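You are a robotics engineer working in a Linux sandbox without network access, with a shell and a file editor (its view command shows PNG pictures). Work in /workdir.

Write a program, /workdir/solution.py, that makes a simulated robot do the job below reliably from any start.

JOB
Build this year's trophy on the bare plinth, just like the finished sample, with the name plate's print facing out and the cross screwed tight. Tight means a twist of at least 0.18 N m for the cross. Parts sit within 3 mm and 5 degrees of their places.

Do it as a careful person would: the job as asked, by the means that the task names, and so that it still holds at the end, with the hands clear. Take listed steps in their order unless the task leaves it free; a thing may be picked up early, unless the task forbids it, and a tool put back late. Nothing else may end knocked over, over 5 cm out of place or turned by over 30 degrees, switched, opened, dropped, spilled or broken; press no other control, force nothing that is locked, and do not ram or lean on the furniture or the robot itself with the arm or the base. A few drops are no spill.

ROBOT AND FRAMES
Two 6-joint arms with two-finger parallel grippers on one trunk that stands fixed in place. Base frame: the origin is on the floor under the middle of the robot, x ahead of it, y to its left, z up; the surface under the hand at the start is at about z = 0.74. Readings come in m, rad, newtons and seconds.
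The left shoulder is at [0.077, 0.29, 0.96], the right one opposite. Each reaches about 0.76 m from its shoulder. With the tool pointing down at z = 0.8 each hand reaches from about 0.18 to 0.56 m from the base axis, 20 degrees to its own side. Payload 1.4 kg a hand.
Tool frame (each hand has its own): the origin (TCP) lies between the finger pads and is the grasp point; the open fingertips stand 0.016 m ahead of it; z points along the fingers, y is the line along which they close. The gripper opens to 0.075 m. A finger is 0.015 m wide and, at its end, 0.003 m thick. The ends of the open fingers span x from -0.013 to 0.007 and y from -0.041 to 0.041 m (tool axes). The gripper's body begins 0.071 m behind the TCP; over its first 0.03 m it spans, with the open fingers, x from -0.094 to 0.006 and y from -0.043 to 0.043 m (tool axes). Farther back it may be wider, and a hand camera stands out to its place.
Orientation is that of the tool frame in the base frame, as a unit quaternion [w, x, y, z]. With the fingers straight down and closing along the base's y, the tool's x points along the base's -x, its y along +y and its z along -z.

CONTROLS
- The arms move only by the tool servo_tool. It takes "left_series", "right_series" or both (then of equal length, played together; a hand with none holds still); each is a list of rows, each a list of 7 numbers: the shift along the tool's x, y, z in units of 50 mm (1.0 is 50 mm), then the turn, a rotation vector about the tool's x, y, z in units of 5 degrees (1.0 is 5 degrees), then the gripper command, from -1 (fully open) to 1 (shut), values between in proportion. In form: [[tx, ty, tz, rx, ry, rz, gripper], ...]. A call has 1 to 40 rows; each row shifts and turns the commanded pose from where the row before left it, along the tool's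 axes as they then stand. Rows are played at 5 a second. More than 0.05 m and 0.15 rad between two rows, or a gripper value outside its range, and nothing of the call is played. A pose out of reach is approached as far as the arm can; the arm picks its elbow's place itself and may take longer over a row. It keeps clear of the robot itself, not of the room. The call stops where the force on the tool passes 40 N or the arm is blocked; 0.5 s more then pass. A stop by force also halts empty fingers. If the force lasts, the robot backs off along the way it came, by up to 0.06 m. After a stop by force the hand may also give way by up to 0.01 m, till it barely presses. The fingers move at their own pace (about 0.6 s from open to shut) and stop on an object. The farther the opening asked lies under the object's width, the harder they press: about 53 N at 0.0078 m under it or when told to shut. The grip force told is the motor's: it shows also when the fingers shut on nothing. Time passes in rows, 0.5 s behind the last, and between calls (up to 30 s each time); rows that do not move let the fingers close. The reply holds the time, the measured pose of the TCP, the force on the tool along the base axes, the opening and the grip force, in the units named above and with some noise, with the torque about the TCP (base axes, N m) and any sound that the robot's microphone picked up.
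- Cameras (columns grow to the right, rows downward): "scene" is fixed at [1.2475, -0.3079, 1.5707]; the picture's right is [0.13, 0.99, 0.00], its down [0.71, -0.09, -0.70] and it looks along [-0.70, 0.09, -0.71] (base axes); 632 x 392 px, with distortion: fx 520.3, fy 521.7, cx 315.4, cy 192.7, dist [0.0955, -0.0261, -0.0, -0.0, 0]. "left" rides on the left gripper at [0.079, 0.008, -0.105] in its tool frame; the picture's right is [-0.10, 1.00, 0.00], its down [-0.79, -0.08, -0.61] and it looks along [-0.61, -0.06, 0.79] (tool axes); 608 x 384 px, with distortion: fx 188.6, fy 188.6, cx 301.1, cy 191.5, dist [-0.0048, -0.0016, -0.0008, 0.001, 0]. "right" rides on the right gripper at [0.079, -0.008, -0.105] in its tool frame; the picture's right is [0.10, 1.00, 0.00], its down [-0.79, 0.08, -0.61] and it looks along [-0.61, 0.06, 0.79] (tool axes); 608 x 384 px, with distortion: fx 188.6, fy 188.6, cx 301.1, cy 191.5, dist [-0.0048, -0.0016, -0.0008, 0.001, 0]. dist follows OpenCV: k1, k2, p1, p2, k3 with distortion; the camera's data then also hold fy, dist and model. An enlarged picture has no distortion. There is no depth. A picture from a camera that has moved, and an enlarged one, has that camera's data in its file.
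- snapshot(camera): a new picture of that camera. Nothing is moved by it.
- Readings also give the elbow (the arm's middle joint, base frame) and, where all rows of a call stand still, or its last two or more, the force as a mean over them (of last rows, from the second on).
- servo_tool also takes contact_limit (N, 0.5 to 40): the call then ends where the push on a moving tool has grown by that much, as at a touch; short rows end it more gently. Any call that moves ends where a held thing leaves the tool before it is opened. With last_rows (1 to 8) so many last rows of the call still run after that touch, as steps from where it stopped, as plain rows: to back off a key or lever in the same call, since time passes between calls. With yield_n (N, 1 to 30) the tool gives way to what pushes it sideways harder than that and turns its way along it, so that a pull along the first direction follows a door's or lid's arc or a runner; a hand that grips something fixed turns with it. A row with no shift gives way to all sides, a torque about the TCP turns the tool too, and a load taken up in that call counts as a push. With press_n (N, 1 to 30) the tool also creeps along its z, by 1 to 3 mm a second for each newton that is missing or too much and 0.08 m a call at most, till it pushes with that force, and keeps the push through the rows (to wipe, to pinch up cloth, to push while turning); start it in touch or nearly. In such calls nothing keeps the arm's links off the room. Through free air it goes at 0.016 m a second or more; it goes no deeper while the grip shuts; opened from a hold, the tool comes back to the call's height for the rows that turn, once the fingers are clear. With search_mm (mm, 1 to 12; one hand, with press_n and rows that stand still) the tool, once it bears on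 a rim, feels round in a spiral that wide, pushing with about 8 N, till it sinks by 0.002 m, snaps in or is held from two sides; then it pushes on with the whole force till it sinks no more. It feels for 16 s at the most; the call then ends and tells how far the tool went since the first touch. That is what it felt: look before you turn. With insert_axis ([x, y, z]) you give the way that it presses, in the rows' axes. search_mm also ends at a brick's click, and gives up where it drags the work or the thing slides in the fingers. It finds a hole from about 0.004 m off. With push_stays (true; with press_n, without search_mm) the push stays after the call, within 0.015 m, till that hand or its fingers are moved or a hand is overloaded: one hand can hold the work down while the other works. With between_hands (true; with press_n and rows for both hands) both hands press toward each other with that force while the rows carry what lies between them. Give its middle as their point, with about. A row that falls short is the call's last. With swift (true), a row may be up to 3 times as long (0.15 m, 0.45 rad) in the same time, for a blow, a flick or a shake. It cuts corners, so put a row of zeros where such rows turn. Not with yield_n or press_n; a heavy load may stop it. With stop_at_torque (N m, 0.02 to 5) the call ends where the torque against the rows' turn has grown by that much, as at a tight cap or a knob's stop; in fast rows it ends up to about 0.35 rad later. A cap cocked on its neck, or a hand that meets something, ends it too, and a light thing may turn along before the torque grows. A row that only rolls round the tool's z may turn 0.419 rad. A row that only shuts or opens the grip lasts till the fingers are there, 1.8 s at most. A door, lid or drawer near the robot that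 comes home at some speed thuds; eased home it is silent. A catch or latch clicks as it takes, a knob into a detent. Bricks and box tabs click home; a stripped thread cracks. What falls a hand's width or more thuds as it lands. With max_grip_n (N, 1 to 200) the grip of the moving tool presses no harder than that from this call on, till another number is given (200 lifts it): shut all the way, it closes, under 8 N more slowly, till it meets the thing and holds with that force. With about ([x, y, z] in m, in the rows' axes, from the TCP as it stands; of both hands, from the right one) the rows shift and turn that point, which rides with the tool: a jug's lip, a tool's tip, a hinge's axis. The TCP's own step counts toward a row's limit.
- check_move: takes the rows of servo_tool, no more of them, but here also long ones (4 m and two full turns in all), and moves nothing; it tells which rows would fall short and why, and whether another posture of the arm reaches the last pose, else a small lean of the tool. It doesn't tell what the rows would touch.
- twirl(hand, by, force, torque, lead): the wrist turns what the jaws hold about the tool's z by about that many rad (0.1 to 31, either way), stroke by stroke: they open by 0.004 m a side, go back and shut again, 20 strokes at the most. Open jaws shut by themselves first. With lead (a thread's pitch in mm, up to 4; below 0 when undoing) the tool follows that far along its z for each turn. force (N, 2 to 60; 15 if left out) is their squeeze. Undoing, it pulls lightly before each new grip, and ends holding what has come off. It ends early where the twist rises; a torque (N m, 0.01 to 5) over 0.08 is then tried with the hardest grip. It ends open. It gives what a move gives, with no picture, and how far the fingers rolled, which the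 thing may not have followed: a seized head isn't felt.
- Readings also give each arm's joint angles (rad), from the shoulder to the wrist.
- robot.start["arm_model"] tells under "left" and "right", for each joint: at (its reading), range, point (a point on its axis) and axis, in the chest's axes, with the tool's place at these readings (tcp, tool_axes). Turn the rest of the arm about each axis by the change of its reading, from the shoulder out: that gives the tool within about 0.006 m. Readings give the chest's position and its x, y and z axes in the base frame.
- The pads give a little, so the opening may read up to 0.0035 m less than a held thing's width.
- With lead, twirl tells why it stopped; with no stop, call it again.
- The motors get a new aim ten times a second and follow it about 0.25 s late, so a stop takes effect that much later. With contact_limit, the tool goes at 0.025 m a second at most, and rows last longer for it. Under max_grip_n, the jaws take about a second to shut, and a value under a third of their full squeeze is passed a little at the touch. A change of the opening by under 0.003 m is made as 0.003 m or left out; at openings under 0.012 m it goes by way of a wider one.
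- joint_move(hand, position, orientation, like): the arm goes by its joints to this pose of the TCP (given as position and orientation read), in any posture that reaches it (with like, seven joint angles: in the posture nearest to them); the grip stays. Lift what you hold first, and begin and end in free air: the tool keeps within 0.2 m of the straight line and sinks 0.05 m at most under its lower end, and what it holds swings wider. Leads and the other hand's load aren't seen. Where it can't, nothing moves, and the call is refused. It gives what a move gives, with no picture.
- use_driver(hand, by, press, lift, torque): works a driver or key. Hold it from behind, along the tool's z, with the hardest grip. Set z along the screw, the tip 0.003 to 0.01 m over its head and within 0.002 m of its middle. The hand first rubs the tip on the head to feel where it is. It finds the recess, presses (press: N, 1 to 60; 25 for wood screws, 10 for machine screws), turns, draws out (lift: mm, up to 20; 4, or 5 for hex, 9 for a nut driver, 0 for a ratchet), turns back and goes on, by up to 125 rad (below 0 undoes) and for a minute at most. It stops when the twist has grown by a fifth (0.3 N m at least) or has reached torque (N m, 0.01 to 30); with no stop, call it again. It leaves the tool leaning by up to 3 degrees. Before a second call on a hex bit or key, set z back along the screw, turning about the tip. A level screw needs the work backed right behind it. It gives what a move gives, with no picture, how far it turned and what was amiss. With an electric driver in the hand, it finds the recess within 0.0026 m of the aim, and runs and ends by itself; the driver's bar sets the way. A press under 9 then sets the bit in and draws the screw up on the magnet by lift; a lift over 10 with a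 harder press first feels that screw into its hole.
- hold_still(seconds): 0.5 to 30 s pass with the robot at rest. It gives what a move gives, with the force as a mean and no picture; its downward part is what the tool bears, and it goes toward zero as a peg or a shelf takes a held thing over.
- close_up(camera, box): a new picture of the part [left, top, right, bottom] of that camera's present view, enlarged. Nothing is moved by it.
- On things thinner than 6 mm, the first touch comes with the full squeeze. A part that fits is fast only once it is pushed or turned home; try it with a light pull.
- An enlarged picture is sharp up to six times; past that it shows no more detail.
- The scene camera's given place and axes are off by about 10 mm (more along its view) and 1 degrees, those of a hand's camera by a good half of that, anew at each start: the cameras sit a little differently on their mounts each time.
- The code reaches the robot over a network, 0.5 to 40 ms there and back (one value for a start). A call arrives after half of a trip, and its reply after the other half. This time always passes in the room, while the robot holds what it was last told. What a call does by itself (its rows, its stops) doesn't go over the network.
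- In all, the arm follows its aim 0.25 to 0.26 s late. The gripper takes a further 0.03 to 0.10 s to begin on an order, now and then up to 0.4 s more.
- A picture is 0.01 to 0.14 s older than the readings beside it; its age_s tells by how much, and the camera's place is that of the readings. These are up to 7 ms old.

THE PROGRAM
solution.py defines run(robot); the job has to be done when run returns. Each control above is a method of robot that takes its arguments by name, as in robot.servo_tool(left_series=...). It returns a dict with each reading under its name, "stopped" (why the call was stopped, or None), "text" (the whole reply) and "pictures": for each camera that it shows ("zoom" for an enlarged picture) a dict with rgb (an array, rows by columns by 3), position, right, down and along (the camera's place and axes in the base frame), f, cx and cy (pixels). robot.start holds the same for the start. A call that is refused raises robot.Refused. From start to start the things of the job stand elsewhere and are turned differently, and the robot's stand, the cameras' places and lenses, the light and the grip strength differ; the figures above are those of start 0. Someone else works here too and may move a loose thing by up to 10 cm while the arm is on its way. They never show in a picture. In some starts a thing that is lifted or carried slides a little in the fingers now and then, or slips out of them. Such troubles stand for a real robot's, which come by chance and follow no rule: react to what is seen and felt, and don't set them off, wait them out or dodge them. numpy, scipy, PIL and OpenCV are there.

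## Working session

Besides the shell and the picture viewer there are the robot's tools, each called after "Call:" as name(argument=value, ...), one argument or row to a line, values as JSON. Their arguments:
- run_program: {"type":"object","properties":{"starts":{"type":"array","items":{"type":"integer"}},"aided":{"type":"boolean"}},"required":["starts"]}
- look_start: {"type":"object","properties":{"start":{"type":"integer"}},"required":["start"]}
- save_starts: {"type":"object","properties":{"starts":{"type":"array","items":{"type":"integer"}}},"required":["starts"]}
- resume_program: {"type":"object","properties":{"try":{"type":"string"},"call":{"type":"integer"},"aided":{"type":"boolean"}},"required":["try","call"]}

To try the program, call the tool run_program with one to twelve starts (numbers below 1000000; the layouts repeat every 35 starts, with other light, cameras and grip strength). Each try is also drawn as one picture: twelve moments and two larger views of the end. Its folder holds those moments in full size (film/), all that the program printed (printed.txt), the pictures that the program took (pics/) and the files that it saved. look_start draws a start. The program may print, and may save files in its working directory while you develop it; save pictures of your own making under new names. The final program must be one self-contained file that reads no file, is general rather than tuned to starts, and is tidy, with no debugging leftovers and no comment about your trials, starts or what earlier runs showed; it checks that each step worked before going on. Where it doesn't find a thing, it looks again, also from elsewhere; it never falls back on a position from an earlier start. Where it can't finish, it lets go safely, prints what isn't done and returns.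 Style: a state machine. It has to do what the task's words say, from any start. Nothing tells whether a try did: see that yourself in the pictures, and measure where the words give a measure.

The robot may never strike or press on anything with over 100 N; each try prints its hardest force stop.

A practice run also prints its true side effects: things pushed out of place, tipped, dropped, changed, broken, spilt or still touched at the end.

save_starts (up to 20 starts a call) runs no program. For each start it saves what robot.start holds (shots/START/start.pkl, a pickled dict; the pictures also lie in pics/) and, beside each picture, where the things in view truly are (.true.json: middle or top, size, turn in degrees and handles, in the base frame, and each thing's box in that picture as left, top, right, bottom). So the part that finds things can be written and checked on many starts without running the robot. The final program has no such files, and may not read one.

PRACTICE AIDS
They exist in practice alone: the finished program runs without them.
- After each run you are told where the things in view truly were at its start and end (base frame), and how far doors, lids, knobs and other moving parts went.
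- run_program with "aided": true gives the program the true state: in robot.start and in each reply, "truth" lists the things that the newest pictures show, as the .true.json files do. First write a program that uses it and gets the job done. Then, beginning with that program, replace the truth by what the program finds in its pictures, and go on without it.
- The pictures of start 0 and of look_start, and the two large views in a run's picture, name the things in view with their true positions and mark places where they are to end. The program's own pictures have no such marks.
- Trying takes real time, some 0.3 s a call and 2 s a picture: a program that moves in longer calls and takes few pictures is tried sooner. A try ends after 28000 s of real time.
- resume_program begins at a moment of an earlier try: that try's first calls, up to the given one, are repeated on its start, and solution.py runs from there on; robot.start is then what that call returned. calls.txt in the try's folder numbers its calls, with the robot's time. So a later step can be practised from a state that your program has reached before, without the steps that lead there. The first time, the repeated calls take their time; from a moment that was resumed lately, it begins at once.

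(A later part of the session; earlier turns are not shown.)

```bash
cd /workdir; cat dev/a_geo.py dev/b_shapes.py dev/c_view.py
```

```text
from collections import Counter, namedtuple
from enum import Enum, auto

import cv2
import numpy as np
from scipy.optimize import least_squares
from scipy.spatial.transform import Rotation

MM = 0.001
DEG = np.pi / 180
UP = np.array([0.0, 0.0, 1.0])


# ---------------------------------------------------------------- geometry

def turn(vector):
    """Rotation matrix of a rotation vector."""
    return cv2.Rodrigues(np.asarray(vector, float))[0]


def turn_vector(matrix):
    return Rotation.from_matrix(matrix).as_rotvec()


def pose(rotation=None, position=(0, 0, 0)):
    result = np.eye(4)
    if rotation is not None:
        result[:3, :3] = rotation
    result[:3, 3] = position
    return result


def standing(x, y, z, yaw=0.0):
    return pose(turn([0, 0, yaw]), (x, y, z))


def inverse(frame):
    return pose(frame[:3, :3].T, -frame[:3, :3].T @ frame[:3, 3])


def apply(frame, points):
    return np.asarray(points, float) @ frame[:3, :3].T + frame[:3, 3]


def shifted(frame, shift):
    moved = np.array(frame, float)
    moved[..., :3, 3] += shift
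    return moved


def unit(vector):
    return np.asarray(vector, float) / np.linalg.norm(vector)


def wrap(angle):
    return (angle + np.pi) % (2 * np.pi) - np.pi


def angle_between(a, b):
    return float(np.arccos(np.clip(unit(a) @ unit(b), -1, 1)))


def bearing(vector):
    return float(np.arctan2(vector[1], vector[0]))


def level(heading):
    return np.array([np.cos(heading), np.sin(heading), 0.0])


def leaning(heading, lean):
    """Tool axes with a level closing line and the fingers leaning from straight down toward the heading."""
    return turn([0, 0, heading]) @ turn([0, -lean, 0]) @ np.diag([-1.0, 1.0, -1.0])


def circle(radius, height, count=40):
    angles = np.arange(count) * 2 * np.pi / count
    return np.c_[radius * np.cos(angles), radius * np.sin(angles), np.full(count, height)]


def block(xs, ys, zs):
    return np.array([[x, y, z] for x in xs for y in ys for z in zs]) * MM


def lathe(profile):
    """Convex slices of a turned shape, from (radius, height) pairs in mm."""
    return [np.vstack([circle(*a), circle(*b)]) * MM for a, b in zip(profile, profile[1:]) if b[1] > a[1]]


# ---------------------------------------------------------------- the things, in mm

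class Shape:
    """A thing's convex pieces in its own frame, with z along its upright axis and the origin at its foot."""

    def __init__(self, pieces, material, details=()):
        self.pieces, self.material, self.details = pieces, material, list(details)
        self.points = np.vstack(pieces)
        low, high = self.points.min(0), self.points.max(0)
        self.corners = block(*np.c_[low, high] / MM)
        self.middle, self.radius, self.height = (low + high) / 2, high[0], high[2]


class TurnedPart(Shape):
    """A part with a hole for the rod. It is pinched from a height upward, where its side is straight."""

    def __init__(self, material, pinch, profile):
        super().__init__(lathe(profile), material, [circle(4.3, profile[-1][1]) * MM])
        self.pinch = pinch * MM
        self.width = 2 * max(radius for radius, height in profile if height >= pinch) * MM


def ring(radius):
    return TurnedPart("brass", 2.5, [(radius - 1.5, 0), (radius, 1), (radius, 9), (radius - 1.5, 10)])


def bevelled(xs, ys, zs, by=0.45):
    inner = [(low + by, high - by) for low, high in (xs, ys, zs)]
    return np.vstack([block(xs, inner[1], inner[2]), block(inner[0], ys, inner[2]), block(inner[0], inner[1], zs)])


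STACK = {
    "round foot": TurnedPart("white", 2.5, [(27.5, 0), (29, 1), (29, 9), (25.5, 9), (25.5, 13), (24, 14)]),
    "large ring": ring(23),
    "cone": TurnedPart("white", 18, [(20, 0), (20, 3), (18.3, 7), (16.55, 11), (15.4, 15), (14.5, 19), (14.5, 26)]),
    "medium ring": ring(17),
    "stem": TurnedPart("white", 23, [(13, 0), (12.55, 3), (11.4, 9), (10.5, 15), (9.85, 21), (9.5, 27), (9.55, 34)]),
    "small ring": ring(12),
    "collar": TurnedPart("white", 3, [(15, 0), (18, 2), (18, 10), (10, 13)]),
    "neck": TurnedPart("brass", 5, [(8.5, 0), (8.5, 15)]),
    "crown": TurnedPart("white", 13, [(11.55, 0), (12.55, 4), (14, 9), (17.5, 16), (17.5, 24), (14.5, 27), (8, 31)]),
}
CROSS = Shape(lathe([(9, 0), (9, 10), (6.8, 11.5)]) + [bevelled((-4.85, 4.85), (-4.9, 4.9), (9, 39.85)),
                                                        bevelled((-14.85, 14.85), (-4.85, 4.85), (21.1, 30.85))], "brass")
PLATE = Shape([bevelled((-1.5, 1.5), (-35, 35), (0, 34), 0.2)], "brass")        # its print faces along -x
PLATE_TOP = bevelled((-1.5, 1.5), (-35, 35), (9, 34), 0.2)                      # what a slot leaves in view
SHAPES = {"name plate": PLATE, **STACK, "cross": CROSS}                         # in the order of the work
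HOLDER = block((-18, 18), (-45, 45), (-3, 9))
AT_REST = {**SHAPES, "name plate": Shape([HOLDER, PLATE_TOP], "brass", [PLATE_TOP]), "holder": Shape([HOLDER], "brass")}

# The plinth's frame: origin on its top face at the rod, x away from the slot.
PLINTH_HEIGHT, ROD_LENGTH, ROD_RADIUS, SLOT_X = 30 * MM, 169 * MM, 3.77 * MM, -60.17 * MM
PLINTH_BLOCK = [block((-73, 57), (-60, 60), (-29, 0))]
PLINTH_FACE = [np.vstack([block((-72.4, 56.4), (-59.4, 59.4), (0,)), block((-73, 57), (-60, 60), (-0.43,))])]
SLOT_RIM = [block((-64.77, -55.56), (-38.17, 38.17), (0, 0.01))]
SLOT = [block((-62.29, -58.05), (-35.9, 35.9), (0, 0.01))]
ROD = lathe([(3.77, 0), (3.77, 163)])
ROD_TIP = lathe([(3.86, 163), (3.86, 166.5), (3.1, 168.9)])
PLINTH_POINTS = block((-73, -8, 57), (-60, 0, 60), (0,))
STACK_HEIGHTS = dict(zip(STACK, np.cumsum([0.0] + [part.height for part in STACK.values()])))
SLOT_DEPTH = 9 * MM
CROSS_SEAT = 162 * MM       # height of the screwed-on cross above the plinth
THREAD_PITCH = 1.25 * MM
CROSS_TILT = 98 * DEG       # the cross lies on the rim of its foot and on its top


def goal_on_plinth(name):
    if name == "name plate":
        return pose(None, (SLOT_X, 0, -SLOT_DEPTH))
    return pose(None, (0, 0, CROSS_SEAT if name == "cross" else STACK_HEIGHTS[name]))


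def placed(name):
    """A thing's pieces in their place on the plinth."""
    return [apply(goal_on_plinth(name), piece) for piece in SHAPES[name].pieces]


def resting(shape, rotation):
    """The pose in which a turned shape touches a level plane, with its middle over the origin."""
    return pose(rotation, -np.r_[rotation[:2] @ shape.middle, np.min(shape.points @ rotation[2])])


def rests(name):
    """The poses in which a thing may lie at the origin of a level plane."""
    if name in STACK:
        rotations = [np.eye(3)]
    elif name == "cross":
        rotations = [turn(yaw * UP) @ turn([CROSS_TILT, 0, 0]) for yaw in np.arange(0, 360, 12) * DEG]
    else:
        rotations = [turn(yaw * UP) for yaw in np.arange(-90, 90, 10) * DEG]
    return [resting(AT_REST[name], rotation) for rotation in rotations]


FINGER_SECTIONS = [(16, -4.1, 2.8), (1.8, -16.8, 5.25), (-11.3, -24.6, 7.55), (-35, -38.3, 17.3), (-71, -60, 30)]


def fingers(opening):
    """Convex pieces of both fingers in the tool's frame, from sections of (z, least x, thickness)."""
    half = opening / MM / 2
    return [np.vstack([block((low, 7), (side * half, side * (half + thick)), (z,)) for z, low, thick in pair])
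            for pair in zip(FINGER_SECTIONS, FINGER_SECTIONS[1:]) for side in (-1, 1)]


# ---------------------------------------------------------------- pictures

class View:
    """An enlarged (distortion-free) picture, its lens and its material maps."""

    def __init__(self, picture, camera=None, table_colour=None):
        self.camera = camera
        self.rgb = picture["rgb"].astype(np.float32)
        self.height, self.width = self.rgb.shape[:2]
        self.focal = picture["f"]
        self.centre = np.array([picture["cx"], picture["cy"]])
        logs = np.log(cv2.GaussianBlur(self.rgb, (0, 0), 0.9) + 6.0)
        green, blue, light = logs[..., 1] - logs[..., 0], logs[..., 2] - logs[..., 1], logs[..., 1]
        reddish = (green < -0.42) & (blue > -0.5) & (logs[..., 0] > 3.7)
        if reddish.mean() > 0.15 or table_colour is None:
            table_colour = [float(np.median(m[reddish])) for m in (green, blue, light)] if reddish.any() \
                else [-0.68, -0.12, 4.2]
        self.table_colour = table_colour
        green, blue, light = (m - c for m, c in zip((green, blue, light), table_colour))
        brass = ramp(-blue, 0.25, 0.55)
        grey = ramp(green, 0.17, 0.37) * (1 - brass)
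        bright = ramp(light, 0.15, 0.45)
        self.maps = {"brass": brass, "grey": grey, "white": grey * ramp(light, 0.0, 0.3),
                     "dark": np.maximum(grey * (1 - bright), ramp(-light, 0.45, 0.8)),
                     "table": (1 - brass) * (1 - grey)}

    def project(self, points):
        return points[..., :2] / np.maximum(points[..., 2:], 0.005) * self.focal + self.centre

    def ray(self, pixel):
        return np.r_[(np.asarray(pixel) - self.centre) / self.focal, 1.0]

    def on_plane(self, pixel, height):
        """Where the ray through a pixel meets a level plane; far away if it does not."""
        ray = self.camera[:3, :3] @ self.ray(pixel)
        return self.camera[:3, 3] + ray * (height - self.camera[2, 3]) / min(ray[2], -0.02)

    def contains(self, pixels, margin=0.0):
        return np.all((pixels > margin) & (pixels < [self.width - 1 - margin, self.height - 1 - margin]), axis=-1)

    def across(self, image, pixels, normals, offsets):
        """Samples of an image along the normals through the pixels."""
        at = (pixels[:, None] + offsets[None, :, None] * normals[:, None]).astype(np.float32)
        return cv2.remap(image, at[..., 0], at[..., 1], cv2.INTER_LINEAR, borderMode=cv2.BORDER_REPLICATE)

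    def material_edges(self, pixels, normals, material, reach):
        """Offsets at which a material ends along each normal, and how clearly it does."""
        band = int(np.clip(reach // 2, 2, 6))
        offsets = np.arange(-reach - band, reach + band) + 0.5
        sums = np.cumsum(np.pad(self.across(self.maps[material], pixels, normals, offsets), ((0, 0), (1, 0))), 1)
        step = (2 * sums[:, band:-band] - sums[:, :-2 * band] - sums[:, 2 * band:]) / band
        places = np.arange(-reach, reach + 1)
        best = np.argmax(step * (1 - 0.3 * np.abs(places) / reach), 1)
        return places[best].astype(float), step[np.arange(len(best)), best]

    def colour_edges(self, pixels, normals, reach):
        """Sub-pixel offsets of the strongest colour step along each normal, and its clarity."""
        offsets = np.arange(-reach - 2, reach + 2.01, 0.5)
        colours = self.across(self.rgb, pixels, normals, offsets)
        smooth = (colours[:, :-2] + colours[:, 1:-1] + colours[:, 2:]) / 3
        step = np.linalg.norm(smooth[:, 4:] - smooth[:, :-4], axis=2)
        places = offsets[3:-3]
        best = 1 + np.argmax((step * (1 - 0.4 * np.abs(places) / reach))[:, 1:-1], 1)
        before, peak, after = (step[np.arange(len(best)), best + k] for k in (-1, 0, 1))
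        fraction = np.clip((before - after) / np.minimum(2 * (before - 2 * peak + after), -1e-3), -1, 1)
        return places[best] + 0.5 * fraction, np.clip((peak - 4) / 16, 0, 1)


def ramp(values, low, high):
    return np.clip((values - low) / (high - low), 0, 1).astype(np.float32)


def hull_of(view, points):
    """Indices and pixels of the convex outline of camera-frame points, with its outward normals."""
    pixels = view.project(points)
    order = cv2.convexHull(pixels.astype(np.float32), returnPoints=False, clockwise=False).ravel()
    sides = np.roll(pixels[order], -1, 0) - pixels[order]
    lengths = np.maximum(np.linalg.norm(sides, axis=1), 1e-9)
    return order, pixels[order], np.c_[sides[:, 1], -sides[:, 0]] / lengths[:, None], lengths


def within(hull, pixels, margin=0.0):
    _, corners, normals, _ = hull
    return np.all(pixels @ normals.T - np.sum(corners * normals, 1) < margin, axis=1)


def outline(view, pieces, frame, covers=(), spacing=3.0):
    """Points on the visible silhouette of a union of convex pieces (in their own frame) and their normals.

    frame takes the pieces into the camera's frame; covers are pieces that hide them, already in that frame.
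    """
    hulls = [hull_of(view, apply(frame, piece)) for piece in pieces]
    points, normals, owners = [], [], []
    for index, (piece, (order, _, outward, lengths)) in enumerate(zip(pieces, hulls)):
        ends = np.cumsum(lengths)
        at = np.arange(0.5, ends[-1], max(spacing, ends[-1] / 600))
        side = np.searchsorted(ends, at)
        share = (1 - (ends[side] - at) / lengths[side])[:, None]
        points.append(piece[order[side]] * (1 - share) + piece[np.roll(order, -1)[side]] * share)
        normals.append(outward[side])
        owners.append(np.full(len(at), index))
    points, normals, owners = np.vstack(points), np.vstack(normals), np.concatenate(owners)
    pixels = view.project(apply(frame, points))
    keep = view.contains(pixels, 3)
    for index, hull in enumerate(hulls):
        keep &= (owners == index) | ~within(hull, pixels + 0.3 * normals)
    for cover in covers:
        keep &= ~within(hull_of(view, cover), pixels, 2 + view.focal * 0.004)
    return points[keep], normals[keep]


def blobs(mask, least):
    """The mask of each connected patch that has at least so many pixels."""
    count, labels, stats, _ = cv2.connectedComponentsWithStats(mask.astype(np.uint8))
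    return [labels == index for index in range(1, count) if stats[index, cv2.CC_STAT_AREA] >= least]


def grown(mask, by):
    size = 2 * abs(by) + 1
    return (cv2.dilate if by > 0 else cv2.erode)(mask.astype(np.uint8), np.ones((size, size), np.uint8)) > 0


def centroid(mask):
    moments = cv2.moments(mask.astype(np.uint8))
    return np.array([moments["m10"], moments["m01"]]) / max(moments["m00"], 1)


def silhouette(view, pieces, frame):
    mask = np.zeros((view.height, view.width), np.uint8)
    for piece in pieces:
        corners = np.clip(hull_of(view, apply(frame, piece))[1], -4000, 4000)
        cv2.fillConvexPoly(mask, np.round(corners * 8).astype(np.int32), 1, shift=3)
    return mask > 0


def sighted(view, features, frame, angle):
    """Swings a guessed pose about the camera, by at most an angle, to where its outline best meets its material.

    Returns how well it meets there, and that pose.
    """
    reach = int(np.clip(angle * view.focal, 4, 400))
    step = max(1, reach // 40)
    shifts = np.arange(-(reach // step), reach // step + 1)
    total = np.zeros((len(shifts), len(shifts)))
    for pieces, material in features:
        small = cv2.resize(view.maps[material], None, fx=1 / step, fy=1 / step, interpolation=cv2.INTER_AREA)
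        margin = len(shifts) // 2
        mask = np.zeros(np.array(small.shape) + 2 * margin, np.uint8)
        for piece in pieces:
            corners = np.clip(hull_of(view, apply(frame, piece))[1] / step + margin, -4000, 4000)
            cv2.fillConvexPoly(mask, np.round(corners * 8).astype(np.int32), 1, shift=3)
        ring = np.ones((7, 7), np.uint8)
        inner, outer = mask - cv2.erode(mask, ring), cv2.dilate(mask, ring) - mask
        template = (inner / max(inner.sum(), 1) - outer / max(outer.sum(), 1)).astype(np.float32)
        total += cv2.matchTemplate(np.pad(small - 0.5, 2 * margin), template, cv2.TM_CCORR)
    total *= 1 - 0.25 * np.hypot(*np.meshgrid(shifts, shifts)) * step / reach
    row, column = np.unravel_index(np.argmax(total), total.shape)
    middle = np.clip(view.project(apply(frame, np.vstack(features[0][0]).mean(0))), 0, [view.width, view.height])
    before, after = unit(view.ray(middle)), unit(view.ray(middle + step * shifts[[column, row]]))
    return total.max() / len(features), pose(turn(np.cross(before, after))) @ frame


class Fit:
    """A shape's pose in the camera's frame, fitted to the edges in one or more views from one place.

    features: (view, convex pieces, material or None, covers) for each outline that is to be matched.
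    spread: how far the guess may be off, along and about the shape's own axes.
    """

    def __init__(self, features, guess, spread, reaches=(24, 12, 6, -3, -2)):
        self.frame, self.support, self.error = guess, 0.0, np.inf
        self.covariance = np.diag(np.square(spread))
        change = np.zeros(6)
        for reach in reaches:
            matches = [self.match(*feature, reach) for feature in features]
            if sum(np.count_nonzero(match[-1] > 0.3) for match in matches) < 12:
                self.support = 0.0
                return
            for _ in range(4):
                slopes, misses, weights = (np.concatenate(part) for part in
                                           zip(*(self.linearise(*match) for match in matches)))
                scale = max(0.6, abs(reach) / 4)
                trust = weights / (1 + (misses / scale) ** 2) ** 2 / (2.5 * scale) ** 2
                information = (slopes.T * trust) @ slopes + np.diag(1 / np.square(spread))
                change += np.linalg.solve(information, (slopes.T * trust) @ misses - change / np.square(spread))
                self.frame = guess @ pose(turn(change[3:]), change[:3])
        self.covariance = np.linalg.inv(information)
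        close = (np.abs(misses) < 1.2) & (weights > 0.3)
        self.support = float(close.mean())
        self.error = float(np.sqrt(np.mean(misses[close] ** 2))) if close.any() else np.inf

    def match(self, view, pieces, material, covers, reach):
        """Positive reaches look for the end of the material, negative ones for the exact colour step."""
        points, normals = outline(view, pieces, self.frame, covers)
        pixels = view.project(apply(self.frame, points))
        if not len(points):
            offsets = weights = np.zeros(0)
        elif reach > 0 and material:
            offsets, weights = view.material_edges(pixels, normals, material, reach)
            weights = np.where(weights > 0.3, weights, 0.0)
        else:
            offsets, weights = view.colour_edges(pixels, normals, abs(reach))
        return view, points, normals, pixels + offsets[:, None] * normals, weights

    def linearise(self, view, points, normals, targets, weights):
        seen = apply(self.frame, points)
        depth = np.maximum(seen[:, 2:], 0.005)
        along = view.focal / depth * np.c_[normals, -np.sum(normals * seen[:, :2], 1) / depth[:, 0]]
        along = along @ self.frame[:3, :3]
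        return np.c_[along, np.cross(points, along)], np.sum((targets - view.project(seen)) * normals, 1), weights
```

```bash
cd /workdir; cat dev/d_body.py dev/e_arm.py
```

```text
# ---------------------------------------------------------------- the arms' geometry

MOVING = [0, 1, 3, 4, 5, 6]                    # the third of the seven listed joints is rigid
STRAIGHT = np.array([0, 0, np.pi / 2, 0, np.pi / 2, 0])      # upper arm upright, forearm and tool ahead
WIDEST = 75 * MM
FINGER_OUTLINE = np.array([(7, 16), (-6, 16), (-48, -35), (-96, -54), (-96, -71), (7, -71)]) * MM    # tool x, z
FINGER_CORNER = np.array([7, 0, 16]) * MM      # the lowest point of a leaning finger


def spin(axis, angles):
    """Rotation matrices about one axis, for an array of angles."""
    skew = np.cross(np.eye(3), axis)
    return np.eye(3) + np.sin(angles)[..., None, None] * skew + (1 - np.cos(angles))[..., None, None] * (skew @ skew)


class Linkage:
    """Forward and inverse kinematics of one arm."""

    def __init__(self, model, chest):
        self.stand = np.eye(4)          # how the arm's mount lies off its place
        self.zero = np.array(model["at"])[MOVING]
        self.limits = np.array(model["range"])[MOVING]
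        self.points = np.array(model["point"])[MOVING] + chest
        self.axes = np.array([unit(axis) for axis in np.array(model["axis"])[MOVING]])
        self.tool = pose(Rotation.from_matrix(np.array(model["tool_axes"]).T).as_matrix(), model["tcp"] + chest)
        self.tool, self.points, self.axes = self.chain(STRAIGHT)
        self.zero = STRAIGHT
        self.base = self.points[0]
        self.wrist = np.array([self.points[4, 0], self.points[5, 1], self.points[5, 2]])
        self.wrist_in_tool = apply(inverse(self.tool), self.wrist)

    def chain(self, joints):
        """Tool pose, joint points and joint axes for one posture or an array of them."""
        joints = np.asarray(joints, float)
        rotation = np.broadcast_to(self.stand[:3, :3], joints.shape[:-1] + (3, 3))
        shift = np.broadcast_to(self.stand[:3, 3], joints.shape[:-1] + (3,))
        points, axes = [], []
        for index, (point, axis) in enumerate(zip(self.points, self.axes)):
            points.append(rotation @ point + shift)
            axes.append(rotation @ axis)
            rotation = rotation @ spin(axis, joints[..., index] - self.zero[index])
            shift = points[-1] - rotation @ point
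        tool = np.zeros(joints.shape[:-1] + (4, 4))
        tool[..., :3, :] = rotation @ self.tool[:3]
        tool[..., :3, 3] += shift
        tool[..., 3, 3] = 1
        return tool, np.stack(points, -2), np.stack(axes, -2)

    def forward(self, joints):
        return self.chain(joints)[0]

    def jacobian(self, joints, point=None):
        """Shift of a point of the hand (the TCP by default) and turn of the hand, per turn of each joint."""
        tool, points, axes = self.chain(joints)
        return np.vstack([np.cross(axes, (tool[:3, 3] if point is None else point) - points).T, axes.T])

    def backward(self, tools):
        """The elbow-up posture for one tool pose or an array of them; NaN where the arm is too short."""
        tools = inverse(self.stand) @ tools
        rotation = tools[..., :3, :3]
        wrist = rotation @ self.wrist_in_tool + tools[..., :3, 3] - self.base
        swing = np.arctan2(wrist[..., 1], wrist[..., 0])
        local = spin(UP, -swing) @ rotation
        yaw = np.arcsin(np.clip(local[..., 1, 2], -1, 1))
        pitch = np.arctan2(-local[..., 2, 2], local[..., 0, 2])
        roll = np.arctan2(-local[..., 1, 0], local[..., 1, 1])
        shoulder, upper, fore = (v[0] + 1j * v[2] for v in np.diff(self.points[:4], axis=0))
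        target = (np.hypot(wrist[..., 0], wrist[..., 1]) + 1j * wrist[..., 2] - shoulder
                  - (self.wrist[0] - self.points[3, 0]) * np.exp(-1j * pitch))
        cosine = (np.abs(target) ** 2 + abs(upper) ** 2 - abs(fore) ** 2) / (2 * np.abs(target) * abs(upper))
        rise = np.angle(target) + np.arccos(np.where(np.abs(cosine) < 0.995, cosine, np.nan))
        first = np.angle(upper) - rise
        second = np.angle(fore) - np.angle(target - abs(upper) * np.exp(1j * rise))
        turns = np.stack([swing, first, second - first, pitch - second, yaw, -roll], -1)
        return STRAIGHT + turns * np.sign(self.axes[np.arange(6), [2, 1, 1, 1, 2, 0]])

    def weight_torques(self, joints):
        """Roughly the torque of the arm's own weight about each joint."""
        tool, points, axes = self.chain(joints)
        lumps = ((10.3, points[..., 2, :], 2), (13.7, points[..., 3, :], 3), (5.4, tool[..., :3, 3], 4))
        return sum(np.sum(axes * np.cross(place[..., None, :] - points, -weight * UP), -1) * (np.arange(6) < borne_by)
                   for weight, place, borne_by in lumps)

    def slack(self, joints):
        """How far a posture keeps from the joints' ends; negative if it is out of reach."""
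        margins = np.minimum(joints - self.limits[:, 0], self.limits[:, 1] - joints) - [0, 0, 0, 0, 0.3, 0]
        return np.nan_to_num(margins.min(-1), nan=-1.0)


def hand_spheres(opening):
    """Spheres (tool x, y, z and radius) that fill the fingers, the gripper's body and its camera."""
    spheres = []
    for side in (-1, 1):
        for x, z in ((5, 14), (-4, 14), (4, 3), (-12, 3), (3, -12), (-22, -10), (0, -28), (-20, -28), (-36, -26),
                     (-3, -48), (-26, -48), (-52, -48), (-2, -64), (-30, -64), (-60, -64), (-86, -64)):
            radius = np.interp(z, (-64, 14), (11, 2))
            spheres.append((x, side * (opening / MM / 2 + np.interp(z, (-64, 14), (20, 2))), z, radius))
    spheres += [(x, y, -79, 16) for x in (-8, -32, -58, -82) for y in (-30, 0, 30)]
    spheres += [(-44, 0, z, 32) for z in (-115, -145, -175)] + [(-82, 0, -103, 16)]
    spheres += [(x, 0, -124, 9) for x in (0, 15, 30, 45, 60)] + [(88, y, -124, 17) for y in (-7, 7)]
    return np.array(spheres) * MM


def arm_spheres(linkage, joints, opening, load=None):
    """Centres (one set for each posture) and radii of spheres that fill the hand, its load and the arm."""
    tool, points, axes = linkage.chain(np.atleast_2d(joints))
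    local = hand_spheres(opening) if load is None else np.vstack([hand_spheres(opening), load])
    centres = [local[:, :3] @ tool[:, :3, :3].swapaxes(1, 2) + tool[:, None, :3, 3]]
    outward = axes[:, 4] * np.sign(linkage.axes[4, 2])
    centres.append(np.stack([points[:, 4] + 0.022 * outward, points[:, 3] + 0.02 * outward], 1))
    for start, end, shares in ((3, 2, (0.2, 0.4, 0.6, 0.8, 1.0)), (2, 1, (0.3, 0.55))):
        centres.append(np.stack([points[:, start] + s * (points[:, end] - points[:, start]) for s in shares], 1))
    return np.concatenate(centres, 1), np.r_[local[:, 3], 0.052, 0.056, np.full(7, 0.05)]


def prism(x, y, top, length=0.0, width=0.0, yaw=0.0, radius=0.0):
    """An upright obstacle: a box, a cylinder or a box with round corners."""
    return np.array([x, y, top, length / 2, width / 2, yaw, radius])


def distances(prisms, centres):
    """Distance of each centre to the nearest prism."""
    x, y, top, half_length, half_width, yaw, radius = np.asarray(prisms).T
    dx, dy = centres[..., 0, None] - x, centres[..., 1, None] - y
    along = np.abs(dx * np.cos(yaw) + dy * np.sin(yaw)) - half_length
    across = np.abs(dy * np.cos(yaw) - dx * np.sin(yaw)) - half_width
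    side = np.hypot(np.maximum(along, 0), np.maximum(across, 0)) + np.minimum(np.maximum(along, across), 0) - radius
    above = centres[..., 2, None] - top
    return (np.hypot(np.maximum(side, 0), np.maximum(above, 0)) + np.minimum(np.maximum(side, above), 0)).min(-1)


# ---------------------------------------------------------------- one arm

OWN_BODY = [prism(0.045, 0, 0.85, 0.255, 0.86), prism(-0.01, 0, 2.0, radius=0.04),
            prism(0.06, 0.3, 1.0, radius=0.05), prism(0.06, -0.3, 1.0, radius=0.05)]
OTHER_HAND = np.array([(-10, 0, -15, 60), (-44, 0, -80, 90), (-44, 0, -170, 60), (70, 0, -124, 45)]) * MM
DEAD_BAND = np.array([5, 5, 14, 15, 11, 11]) * 0.001        # how far each motor trails its aim, by friction
LOADED_BAND = np.array([0, 1.9, 0, 0, 0, 0]) * 0.001        # more of that for each N m on the shoulder
SAG = np.array([0, 0, -6, 1, 0, 0]) * 0.001                 # how far the aim has to lead against gravity
PLAY = np.array([3.3, 1.5, 0.6, 0.4, 2.3, 1.2]) * 0.001     # how far each link trails its motor
STIFFNESS = np.array([80.0, 80, 80, 10, 10, 10])            # N m for each radian between aim and motor
SCATTER = np.array([1, 2, 2, 2, 1.5, 1.5]) * 0.001          # how unsure the size of a small step is
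JOINT_SETS = [np.array([bool(code >> bit & 1) for bit in range(6)]) for code in range(1, 64)]


class Trouble(Exception):
    """A step did not work; the state machine decides how to go on."""


def camera_pose(picture):
    axes = np.c_[picture["right"], picture["down"], picture["along"]]
    return pose(Rotation.from_matrix(axes).as_matrix(), picture["position"])


def unhidden(eyes, points, centres, radii):
    """For each eye and its point: does the sight line pass clear of the spheres?"""
    lines = points - eyes
    lengths = np.sum(lines ** 2, 1)[:, None]
    along = lines @ centres.T - np.sum(lines * eyes, 1)[:, None]
    away = np.sum(centres ** 2, 1) - 2 * eyes @ centres.T + np.sum(eyes ** 2, 1)[:, None]
    shares = np.clip(along / lengths, 0, 1)
    return np.all(away - 2 * shares * along + shares ** 2 * lengths > (radii + 0.004) ** 2, axis=1)


def unblocked(eyes, points, obstacles, margin=0.0):
    """For each eye and its point: does the sight line pass clear of the obstacles?"""
    shares = np.linspace(0.03, 0.9, 30)[:, None, None] ** 1.5
    return distances(obstacles, points + shares * (eyes - points)).min(0) > margin


class Arm:
    """Moves one arm through postures and takes pictures with its camera.

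    Postures are true joint angles; motors and aim are angles as the robot reads and commands them.
    """

    def __init__(self, robot, side):
        start = robot.start
        self.robot, self.side = robot, side
        self.linkage, self.as_read = (Linkage(start["arm_model"][side], np.array(start["chest position"])) for _ in range(2))
        self.offsets = np.zeros(6)      # true angles less read angles, without load
        self.flex = np.zeros(6)         # more of that for each N m on a joint
        self.links = np.array(start[side + "_joint angles"])[MOVING]
        self.read(start)
        self.aim = self.motors.copy()
        self.grip = -1.0
        self.load = self.other = None
        picture = start["pictures"][side]
        self.lens = picture["f"], np.array([picture["cx"], picture["cy"]]), np.array(picture["rgb"].shape[1::-1])
        self.mount = inverse(self.as_read.forward(self.motors)) @ camera_pose(picture)
        self.table_colour = None

    def read(self, reply):
        """Takes in a reply. The finely read TCP sharpens the coarsely read joint angles."""
        motors = np.array(reply[self.side + "_joint angles"])[MOVING]
        slopes = self.as_read.jacobian(motors)[:3]
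        miss = reply[self.side + "_position"] - self.as_read.forward(motors)[:3, 3]
        self.motors = motors + slopes.T @ np.linalg.solve(slopes @ slopes.T + 0.01 * np.eye(3), miss)
        self.links = np.clip(self.links, self.motors - PLAY, self.motors + PLAY)
        self.opening = reply[self.side + "_gripper_width"]
        self.force = np.array(reply[self.side + "_contact_force"])
        self.twist = reply[self.side + "_ft_torque"][2]
        self.reply = reply

    def bent(self, links):
        """The true posture for the links' read angles."""
        return links + self.offsets + self.flex * self.linkage.weight_torques(links + self.offsets)

    @property
    def joints(self):
        return self.bent(self.links)

    @property
    def tool(self):
        return self.linkage.forward(self.joints)

    @property
    def camera(self):
        return self.tool @ self.mount

    def posture(self, tools):
        return self.linkage.backward(tools)

    def play(self, aims, **options):
        """Plays one row for each aim, more for a long step. Returns why the robot stopped short, or None."""
        chain = [self.aim]
        for aim in aims:
            step = inverse(self.as_read.forward(chain[-1])) @ self.as_read.forward(aim)
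            count = 1 + int(max(np.linalg.norm(step[:3, 3]) / 0.047, np.linalg.norm(turn_vector(step[:3, :3])) / 0.143))
            chain += list(np.linspace(chain[-1], aim, count + 1)[1:])
        for first in range(0, len(chain) - 1, 40):
            tools = self.as_read.forward(chain[first:first + 41])
            steps = [inverse(a) @ b for a, b in zip(tools, tools[1:])]
            rows = [[*(step[:3, 3] / 0.05), *(turn_vector(step[:3, :3]) / (5 * DEG)), self.grip] for step in steps]
            reply = self.robot.servo_tool(**{self.side + "_series": np.array(rows).tolist()}, **options)
            self.read(reply)
            self.aim = chain[first + len(rows)]
            if reply["stopped"] or "commanded pose is now" in reply["text"]:
                self.aim = self.motors.copy()
                return reply["stopped"] or "short"
        return None

    def ease(self):
        """Sets the aim outright to where the arm is, which rows alone cannot do. For free air only."""
        aim = self.links + SAG
        tool = self.as_read.forward(aim)
        try:
            self.read(self.robot.joint_move(
                hand=self.side, position=tool[:3, 3].tolist(), like=self.reply[self.side + "_joint angles"],
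                orientation=np.roll(Rotation.from_matrix(tool[:3, :3]).as_quat(), 1).tolist()))
            self.aim = aim
        except self.robot.Refused:
            self.play([aim])

    def paced(self, corners, stride):
        """Postures along a chain of postures, at most a stride apart, starting and ending gently."""
        fine = np.vstack([np.linspace(a, b, 12, endpoint=False) for a, b in zip(corners, corners[1:])] + [corners[-1]])
        tools = self.linkage.forward(fine)
        shifts = np.linalg.norm(np.diff(tools[:, :3, 3], axis=0), axis=1)
        turns = np.linalg.norm(np.diff(tools[:, :3, :3], axis=0), axis=(1, 2)) / np.sqrt(2)
        cost = np.r_[0, np.cumsum(np.max([shifts / stride, turns / min(0.12, 5 * stride),
                                          np.abs(np.diff(fine, axis=0)).max(1) / 0.16], 0) + 1e-9)]
        count = int(np.ceil(cost[-1]))
        weights = np.ones(count) if count < 4 else np.r_[0.3, 0.7, np.ones(count - 1), 0.6, 0.3, 0.1]
        marks = np.cumsum(weights) / weights.sum() * cost[-1]
        return np.stack([np.interp(marks, cost, fine[:, k]) for k in range(6)], 1)

    def follow(self, postures, stride, extra=0.0):
        """Goes through the postures, each motor's aim leading by its friction."""
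        if np.any(self.linkage.slack(np.array(postures)) < -0.02):
            raise Trouble("the %s arm cannot reach that far" % self.side)
        start = self.joints
        path = self.paced(np.vstack([start, postures]), stride)
        torques = self.linkage.weight_torques(path)
        bands = DEAD_BAND + PLAY + extra + LOADED_BAND * np.abs(torques)
        path = self.links + path - start - self.flex * (torques - self.linkage.weight_torques(start))
        reached, aim, ways, aims = self.links, self.aim, np.zeros(6), []
        for links, band in zip(path, bands):
            moves = np.abs(links - reached) > 0.001
            ways = np.where(moves, np.sign(links - reached), ways)
            reached = np.where(moves, links, reached)
            aim = np.where(moves, links + ways * band + SAG, aim)
            aims.append(aim)
        self.links = np.where(ways, reached - ways, self.links)
        stopped = self.play(aims)
        if stopped:
            raise Trouble("the %s arm was stopped (%s)" % (self.side, stopped))

    def move(self, postures, stride=0.028, extra=0.0, free=False):
        """Follows the postures and ends with the aims at ease, so that no joint creeps on."""
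        self.follow(postures, stride, extra)
        if free:
            self.ease()
        else:
            self.play([self.links + SAG])

    def press(self, point, force):
        """Pushes with a point of the hand by aiming beyond it, as far as the joints give under that force."""
        give = self.linkage.jacobian(self.joints, apply(self.tool, point))[:3].T @ force / STIFFNESS
        aim = self.links + SAG + give
        self.play([*np.linspace(self.aim, aim, 8)[1:], aim, aim])

    def glide(self, tools, stride=0.012, free=False):
        """Goes straight from each tool pose to the next."""
        postures = []
        for start, end in zip([self.tool] + tools, tools):
            swing = turn_vector(start[:3, :3].T @ end[:3, :3])
            postures += [self.posture(pose(start[:3, :3] @ turn(share * swing), start[:3, 3] + share * (end - start)[:3, 3]))
                         for share in np.linspace(0.2, 1, 5)]
        self.move(postures, stride, free=free)

    def settle(self, goal, tolerance, point=(0, 0, 0), tries=12):
        """Nudges single joints until a point of the hand and the hand's turn are within tolerance of the goal."""
        tolerance = np.r_[tolerance, np.full(3, 0.02)]
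        extra, least = np.zeros(6), np.inf
        for count in range(tries):
            tool, before = self.tool, self.joints
            miss = np.r_[apply(goal, point) - apply(tool, point), turn_vector(goal[:3, :3] @ tool[:3, :3].T)] / tolerance
            if np.linalg.norm(miss[:3]) < 1 and np.linalg.norm(miss[3:]) < 1.5:
                return count
            least = min(least, np.linalg.norm(miss[:3] * tolerance[:3]))
            if np.linalg.norm(miss[:3] * tolerance[:3]) > least + 0.006:
                raise Trouble("the %s hand is held back by something" % self.side)
            slopes = self.linkage.jacobian(before, apply(tool, point)) / tolerance[:, None]
            options = []
            for used in JOINT_SETS:
                step = np.zeros(6)
                step[used] = np.linalg.lstsq(slopes[:, used], miss, rcond=None)[0]
                scatter = np.sum(np.square(slopes * SCATTER * used))
                options.append((np.sum(np.square(miss - slopes @ step)) + scatter, step))
            step = min(options, key=lambda option: option[0])[1]
            self.move([before + np.sign(step) * np.maximum(np.abs(step), 0.0015)], 0.01, extra)
            short = np.sign(step) * (step - (self.joints - before))
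            extra += np.clip(0.6 * short, -0.003, 0.003)
        return -1

    def set_opening(self, opening, **options):
        self.grip = float(np.clip(1 - 2 * opening / WIDEST, -1, 1))
        self.play([self.aim] * 3, **options)

    def clearance(self, postures, obstacles, opening=None, alone=False):
        """Least distance of arm, hand and load to the obstacles and (unless alone) the other arm, for each posture."""
        centres, radii = arm_spheres(self.linkage, postures, self.opening if opening is None else opening, self.load)
        others = OWN_BODY[:2] + [min(OWN_BODY[2:], key=lambda body: body[1] * self.linkage.base[1])]
        gaps = distances(list(obstacles) + others, centres) - radii
        gaps[:, :-7] = np.minimum(gaps[:, :-7], distances(OWN_BODY[2:], centres[:, :-7]) - radii[:-7])
        if alone:
            return gaps.min(1)
        return np.minimum(gaps.min(1), self.apart(postures, self.other, [self.other.joints], opening))

    def apart(self, postures, other, other_postures, opening=None):
        """For each posture: the least distance to the other arm in any of its postures."""
        centres, radii = arm_spheres(self.linkage, postures, self.opening if opening is None else opening, self.load)
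        gaps = np.full(len(centres), np.inf)
        for tool, points, _ in map(other.linkage.chain, other_postures):
            for ball in np.c_[np.vstack([apply(tool, OTHER_HAND[:, :3]), points[2:5], points[2:4].mean(0)]),
                              np.r_[OTHER_HAND[:, 3], np.full(4, 0.07)]]:
                gaps = np.minimum(gaps, (np.linalg.norm(centres - ball[:3], axis=2) - radii).min(1) - ball[3])
        return gaps

    def finger_covers(self):
        """The fingers in their own camera's frame."""
        return [apply(inverse(self.mount), piece) for piece in fingers(self.opening)]

    def sees(self, postures, points, obstacles=(), opening=None, alone=False):
        """For each posture and point: is the point in the picture, hidden by no hand, arm or obstacle?"""
        cameras = self.linkage.forward(np.atleast_2d(postures)) @ self.mount
        eyes, points = np.broadcast_arrays(cameras[:, None, :3, 3], points)
        local = (points - eyes) @ cameras[:, :3, :3]
        focal, centre, size = self.lens
        pixels = local[..., :2] / np.maximum(local[..., 2:], 0.01) * focal + centre
        seen = np.all((pixels > 10) & (pixels < size - 10), axis=2)
        spheres = hand_spheres(self.opening if opening is None else opening)[:-7]
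        seen[seen] = unhidden(0 * local[seen], local[seen], apply(inverse(self.mount), spheres[:, :3]), spheres[:, 3])
        if not alone:
            centres, radii = arm_spheres(self.other.linkage, self.other.joints, self.other.opening)
            seen[seen] = unhidden(eyes[seen], points[seen], centres[0], radii)
        if len(obstacles):
            seen[seen] = unblocked(eyes[seen], points[seen], obstacles)
        return seen

    def route(self, goal, obstacles, margin=0.03):
        """Postures that lead to the goal well clear of the obstacles; the margin is less only near both ends."""
        start = self.joints
        ends = self.linkage.forward(np.array([start, goal]))[:, :3, 3]
        at_ends = self.clearance([start, goal], obstacles)
        if not at_ends[1] > 0:
            raise Trouble("the %s arm has no room where it is to go" % self.side)

        def passable(a, b):
            line = np.linspace(a, b, 3 + int(np.abs(a - b).max() / 0.04))
            away = np.linalg.norm(self.linkage.forward(line)[:, None, :3, 3] - ends, axis=2)
            needed = np.minimum(margin, (at_ends - 0.003 + 0.15 * away).min(1))
            return np.all(self.clearance(line, obstacles) > needed)

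        def raised(joints, by):
            return np.maximum(joints - [0, by, 0, 0, 0, 0], self.linkage.limits[:, 0] + 0.05)

        def lifted(joints, by):
            above = self.linkage.backward(shifted(self.linkage.forward(joints), by * UP))
            return above if self.linkage.slack(above) > 0.03 else raised(joints, 2 * by)

        if passable(start, goal):
            return [goal]
        exits, entries = ([end] + [lifted(end, by) for by in (0.06, 0.13, 0.22)] + [raised(end, by) for by in (0.5, 0.8)]
                          for end in (start, goal))
        random = np.random.default_rng(0)
        for attempt in range(12):
            exits = [q for q in exits if self.linkage.slack(q) > 0.02 and passable(start, q)] + [start]
            entries = [q for q in entries if self.linkage.slack(q) > 0.02 and passable(q, goal)] + [goal]
            pairs = sorted(((a, b) for a in exits for b in entries),
                           key=lambda pair: np.linalg.norm(np.diff([start, *pair, goal], axis=0), axis=1).sum())
            for a, b in pairs[:60]:
                if passable(a, b):
                    return [a, b, goal]
            exits, entries = ([raised(end, 0.4) + random.normal(0, 0.3, 6) for _ in range(10)] for end in (start, goal))
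        raise Trouble("no clear way for the %s arm" % self.side)

    def go(self, goal, obstacles):
        self.move(self.route(goal, obstacles), free=True)

    def look(self, points=None, border=1.25):
        """An enlarged view that takes in the given points; without points, the widest view."""
        local = block((-900, 900), (-900, 900), (100,)) if points is None else apply(inverse(self.camera), points)
        box = zoom_box(self.lens, local, border)
        picture = self.robot.close_up(camera=self.side, box=box)["pictures"]["zoom"]
        view = View(picture, self.camera, self.table_colour)
        self.table_colour = view.table_colour
        note(shot=(self,picture))
        return view


def zoom_box(lens, points, border):
    focal, centre, size = lens
    pixels = np.atleast_2d(points)[:, :2] / np.maximum(np.atleast_2d(points)[:, 2:], 0.01) * focal + centre
    low, high = np.clip(pixels.min(0), 0, size), np.clip(pixels.max(0), 0, size)
    half = size / 2 * np.clip(border * np.max((high - low) / size), 1 / 6, 0.98)
    middle = np.clip((low + high) / 2, half, size - half)
    return np.r_[middle - half, middle + half].tolist()
```

```bash
cd /workdir; cat dev/f_find.py
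```

```text
# ---------------------------------------------------------------- finding things in pictures

def twist(frame):
    return np.concatenate([frame[..., :3, 3], turn_vector(frame[..., :3, :3])], -1)


def nudged(frame, change):
    return frame @ pose(turn(change[3:]), change[:3])


def fit_fingers(view, opening, mount):
    """The tool's pose in its camera's frame."""
    pieces = fingers(opening)
    roots = [apply(inverse(mount), block((-90, 15), (-80, 80), (-22, -60)))]
    _, frame = sighted(view, [(pieces[:6], "dark")], inverse(mount), 0.15)
    swing = frame @ mount
    guess = pose(inverse(mount)[:3, :3], frame[:3, 3])
    return Fit([(view, pieces[:6], "dark", [apply(swing, root) for root in roots])], guess, [0.01] * 6)


def front_of_plinth(built):
    """The brass at the plinth's front: the slot's rim, and the plate once it stands in it."""
    return SLOT_RIM + ([apply(goal_on_plinth("name plate"), PLATE_TOP)] if "name plate" in built else [])


def fit_plinth(view, frame, shift, tilt, covers=(), built=()):
    """The plinth's pose in the camera's frame, from a guess that may be off by a shift and a tilt."""
    spread = [shift] * 3 + [tilt] * 3
    reach = shift / np.linalg.norm(frame[:3, 3])
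    stack = [np.vstack(placed(name)) for name in built if name != "name plate"]
    front = front_of_plinth(built)
    _, frame = sighted(view, [(PLINTH_BLOCK, "dark"), (front, "brass")], frame, 2 * (reach + tilt))
    if shift > 0.004:
        hidden = list(covers) + [apply(frame, piece) for piece in stack]
        frame = Fit([(view, PLINTH_BLOCK, "dark", hidden + [apply(frame, piece) for piece in front[1:]]),
                     (view, front, "brass", hidden)], frame, spread, (30, 15, 8)).frame
    covers = list(covers) + [apply(frame, piece) for piece in stack + front[1:]]
    hidden = covers + [apply(frame, ROD[0])]
    features = [(view, PLINTH_FACE, None, hidden), (view, SLOT_RIM, "brass", hidden)]
    frame = Fit(features, frame, spread, (10, 5, -3)).frame
    return Fit(features + [(view, SLOT, None, hidden), (view, ROD + ROD_TIP, None, covers)], frame, spread, (-4, -3, -2))


def share(view, material, pieces, frame):
    """How much of a shape's silhouette shows a material."""
    mask = silhouette(view, pieces, frame)
    return float(view.maps[material][mask].mean()) if mask.any() else 0.0


def dark_blocks(view, table):
    """Places of the dark patches on the table that are about as large as a plinth, nearest first."""
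    places = []
    for blob in blobs(grown(grown(view.maps["dark"] > 0.5, -1), 1), 150):
        place = view.on_plane(centroid(blob), table + 0.02)
        size = silhouette(view, PLINTH_BLOCK, inverse(view.camera) @ pose(None, place + 0.01 * UP)).sum()
        if 0.3 * size < blob.sum() < 2.8 * size and view.maps["table"][grown(blob, 4) & ~grown(blob, 2)].mean() > 0.5:
            places.append(place)
    return sorted(places, key=np.linalg.norm)


def first_plinth_fit(view, place, built=()):
    """Fits a plinth that is turned any way; None unless it fits well and its rod is as bare or as full as told."""
    guesses = [inverse(view.camera) @ pose(turn([0, 0, yaw]), place + 0.01 * UP) @ pose(None, (0.008, 0, 0))
               for yaw in np.arange(0, 360, 15) * DEG]
    marks = [(PLINTH_BLOCK, "dark"), (front_of_plinth(built), "brass")]
    ranked = sorted((sighted(view, marks, guess, 0.1) for guess in guesses), key=lambda found: -found[0])
    fit = max((fit_plinth(view, frame, 0.015, 0.04, (), built) for _, frame in ranked[:3]), key=lambda fit: fit.support)
    shown = [share(view, STACK[name].material, placed(name), fit.frame) > 0.4 for name in ("round foot", "cone", "crown")]
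    note('first',place,fit.support,shown,fit=(PLINTH_BLOCK,fit.frame))
    return fit if fit.support > 0.6 and shown[1] == ("cone" in built) and shown[2] >= ("crown" in built) else None


class Calibration:
    """Fits the arms' errors and the plinth's pose to sightings of the plinth.

    The values: for each arm six joint offsets, the flex of three joints and six for its camera's mount;
    then two for the tilt of the robot's stand and four for the plinth.
    """

    USUAL = np.r_[np.zeros(6), 0.001, 0.003, 0.005]
    SPREAD = np.array([0.02, 0.02, 0.02, 0.05, 0.04, 0.04, 0.001, 0.004, 0.008])

    def __init__(self, arms, table):
        self.arms, self.table = arms, table
        self.hands, self.sightings = {}, {arm: [] for arm in arms}
        self.values = np.r_[np.tile(np.r_[self.USUAL, np.zeros(6)], 2), np.zeros(6)]
        self.plinth = None

    @staticmethod
    def whitener(fit, shift, tilt):
        return np.linalg.inv(np.linalg.cholesky(fit.covariance + np.diag([shift ** 2] * 3 + [tilt ** 2] * 3)))

    def add_fingers(self, arm, fit):
        self.hands[arm] = fit.frame, self.whitener(fit, 0.0001, 0.002)
        arm.mount = inverse(fit.frame)

    def add_plinth(self, arm, fit):
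        if self.plinth is None:
            seen = arm.camera @ fit.frame
            self.values[32:] = *seen[:2, 3], self.table + PLINTH_HEIGHT, bearing(seen[:3, 0])
        self.sightings[arm].append((arm.links.copy(), inverse(fit.frame), self.whitener(fit, 0.0006, 0.003)))
        self.values = least_squares(self.misses, self.values, loss="soft_l1", f_scale=2, x_scale=0.01, max_nfev=25).x
        self.adopt(self.values)

    def adopt(self, values):
        middle = np.mean([arm.linkage.base for arm in self.arms], 0)
        for arm, own in zip(self.arms, values[:30].reshape(2, 15)):
            arm.offsets, arm.flex = own[:6], np.r_[0, own[6:9], 0, 0]
            arm.mount = inverse(nudged(self.hands[arm][0], own[9:]))
            arm.linkage.stand = pose(turn([*values[30:32], 0]), middle) @ pose(None, -middle)
        self.plinth = standing(*values[32:])

    def sighting_misses(self, arm):
        if not self.sightings[arm]:
            return np.zeros((0, 6))
        links, unseen, whiteners = map(np.array, zip(*self.sightings[arm]))
        errors = unseen @ np.linalg.inv(arm.linkage.forward(arm.bent(links)) @ arm.mount) @ self.plinth
        return (whiteners @ twist(errors)[..., None])[..., 0]

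    def misses(self, values):
        self.adopt(values)
        rows = [values[30:32] / 0.03, [(values[34] - self.table - PLINTH_HEIGHT) / 0.005]]
        for arm, own in zip(self.arms, values[:30].reshape(2, 15)):
            rows += [(own[:9] - self.USUAL) / self.SPREAD, self.hands[arm][1] @ own[9:], self.sighting_misses(arm).ravel()]
        return np.concatenate(rows)

    def agreeing(self, arm):
        """How many of an arm's sightings the fitted model explains."""
        return int(np.sum(np.linalg.norm(self.sighting_misses(arm), axis=1) < 8))


def fit_thing(view, shape, guess, shift, tilt, covers=()):
    """A thing's pose in the camera's frame, from a guess that may be off by a shift and a tilt."""
    spread = [shift] * 3 + [*np.broadcast_to(tilt, 3)]
    middle = apply(guess, shape.middle)
    _, swung = sighted(view, [(shape.pieces, shape.material)], guess, 1.5 * shift / np.linalg.norm(middle))
    found = shifted(guess, apply(swung, shape.middle) - middle)
    outer = [(view, shape.pieces, shape.material, covers)]
    features = outer + [(view, [detail], None, covers) for detail in shape.details
                        if -unit(middle) @ guess[:3, 2] > 0.15]
    starts = [guess, found, Fit(outer, found, spread, (16, 8)).frame]
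    return max((Fit(features, start, spread, (-7, -5, -3, -2)) for start in starts), key=lambda fit: fit.support)


def patches(view, least):
    """The patches of brass and white in a view, with their holes filled."""
    mask = grown(grown(view.maps["brass"] + view.maps["white"] > 0.5, 1), -1).astype(np.uint8)
    cv2.drawContours(mask, cv2.findContours(mask, cv2.RETR_EXTERNAL, cv2.CHAIN_APPROX_SIMPLE)[0], -1, 1, cv2.FILLED)
    return blobs(mask, least)


def identify(view, patch, table, names, covers):
    """Which of the named things lies on the table where a patch is, and its pose; None if none of them fits."""
    into, middle, ranked = inverse(view.camera), centroid(patch), []
    material = "brass" if view.maps["brass"][patch].mean() > 0.3 else "white"
    for name, rest in ((name, rest) for name in names if AT_REST[name].material == material for rest in rests(name)):
        shape = AT_REST[name]
        height = table + apply(rest, shape.middle)[2]
        place = view.on_plane(middle, height)
        frame = shifted(rest, (*place[:2], table))
        mask = silhouette(view, shape.pieces, into @ frame)
        if 0.4 * patch.sum() < mask.sum() < 2.5 * patch.sum():
            frame = shifted(frame, place - view.on_plane(centroid(mask), height))
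            mask = silhouette(view, shape.pieces, into @ frame)
            ranked.append((np.sum(mask & patch) / np.sum(mask | patch), name, frame))
    found = []
    for _, name, frame in sorted(ranked, key=lambda guess: -guess[0])[:3]:
        shape = AT_REST[name]
        fit = fit_thing(view, shape, into @ frame, 0.004, looseness(name, frame, 0.1), covers)
        mask = silhouette(view, shape.pieces, fit.frame)
        found.append((np.sum(mask & patch) / np.sum(mask | patch), fit.support, name, frame, view.camera @ fit.frame))
    if not found:
        return None
    overlap, support, name, frame, seen = max(found, key=lambda guess: guess[0] + 0.3 * guess[1])
    note('identify',[(f[2],round(float(f[0]),2),round(f[1],2)) for f in found],fit=(AT_REST[name].pieces,into@seen))
    if overlap < 0.7 or support < 0.55:
        return None
    height, middle = apply(frame, AT_REST[name].middle)[2], apply(seen, AT_REST[name].middle)
    frame = followed(frame, seen, AT_REST[name].middle)
    return name, shifted(frame, view.on_plane(view.project(apply(into, middle)), height) - middle)


def looseness(name, frame, yaw):
    """How far a resting thing may be turned from a guess, about each of its own axes."""
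    return 0.01 + yaw * np.abs(frame[2, :3]) * (name not in STACK or abs(frame[2, 2]) < 0.95)


def followed(frame, seen, middle):
    """A resting pose, moved and turned about the upright to where its thing was seen."""
    turned = pose(turn(turn_vector(seen[:3, :3] @ frame[:3, :3].T) * UP) @ frame[:3, :3])
    return shifted(turned, apply(seen, middle) - apply(turned, middle))


def fit_rod(view, frame, lowest, reach, covers=()):
    """Moves a guess of the plinth's pose sideways until the bare part of its rod meets two straight edges."""
    step, axis, tip = 0.1 * MM, frame[:3, 2], apply(frame, ROD_LENGTH * UP)
    side = unit(np.cross(axis, tip))
    depths = np.arange(3 * MM, ROD_LENGTH - lowest, 0.25 * MM)
    middles = view.project(tip - depths[:, None] * axis)
    visible = view.contains(middles, 3)
    for cover in covers:
        visible &= ~within(hull_of(view, cover), middles)
    depths = depths[visible]
    if len(depths) < 8:
        raise Trouble("the rod is hidden")
    width, count = round(2 * ROD_RADIUS / step), int((reach + ROD_RADIUS) / step) + 8
    best = (-1.0, None)
    for slant in np.arange(-0.03, 0.0301, max(0.002, 0.2 * MM / np.ptp(depths))):
        offsets = np.arange(-count, count + 1) * step + slant * (depths[:, None] - depths.mean())
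        at = view.project(tip - depths[:, None, None] * axis + offsets[..., None] * side).astype(np.float32)
        strip = cv2.blur(cv2.remap(view.rgb, at[..., 0], at[..., 1], cv2.INTER_LINEAR, None, cv2.BORDER_REPLICATE), (1, 21))
        steep = np.linalg.norm(strip[:, 2:] - strip[:, :-2], axis=2)
        edges = cv2.dilate(ramp(steep - cv2.blur(steep, (15, 1)), 0.5, 5), np.ones((1, 3)))
        scores = np.sqrt(edges[:, width:] * edges[:, :-width]).mean(0)
        if scores.max() > best[0]:
            best = scores.max(), slant, (np.argmax(scores) + 1 + width / 2 - count) * step
    score, slant, offset = best
    pivot, lean = tip - depths.mean() * axis, turn(slant * np.cross(side, axis))
    guess = pose(lean, pivot - lean @ pivot + offset * side) @ frame
    bare = np.vstack([circle(ROD_RADIUS, ROD_LENGTH - depth) for depth in depths[[0, -1]]])
    fit = Fit([(view, [bare], None, covers)], guess, [0.003] * 3 + [0.01] * 3, (-3, -2))
    fit.score = score
    return fit


def fit_tip(view, frame, reach, covers=()):
    """Moves a guess of the plinth's pose until the top of its full stack, and then the rod's tip, meet their edges."""
    neck, crown = placed("neck"), placed("crown")
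    middle = apply(frame, neck[0].mean(0))
    _, swung = sighted(view, [(neck, "brass")], frame, 1.5 * reach / np.linalg.norm(middle))
    frame = shifted(frame, apply(swung, neck[0].mean(0)) - middle)
    stack = Fit([(view, neck + crown, None, covers)], frame, [0.003] * 3 + [0.004] * 3, (-9, -7, -5, -4))
    covers = list(covers) + [apply(stack.frame, piece * [0.85, 0.85, 1] - 0.0015 * UP) for piece in crown[-2:]]
    tip = Fit([(view, ROD_TIP, None, covers)], stack.frame, [0.0008] * 3 + [0.0005] * 3, (-5, -4, -3, -2))
    note('tip',stack.support,tip.support,twist(inverse(stack.frame)@tip.frame)/MM)
    return tip if tip.support > 0.6 else stack
```

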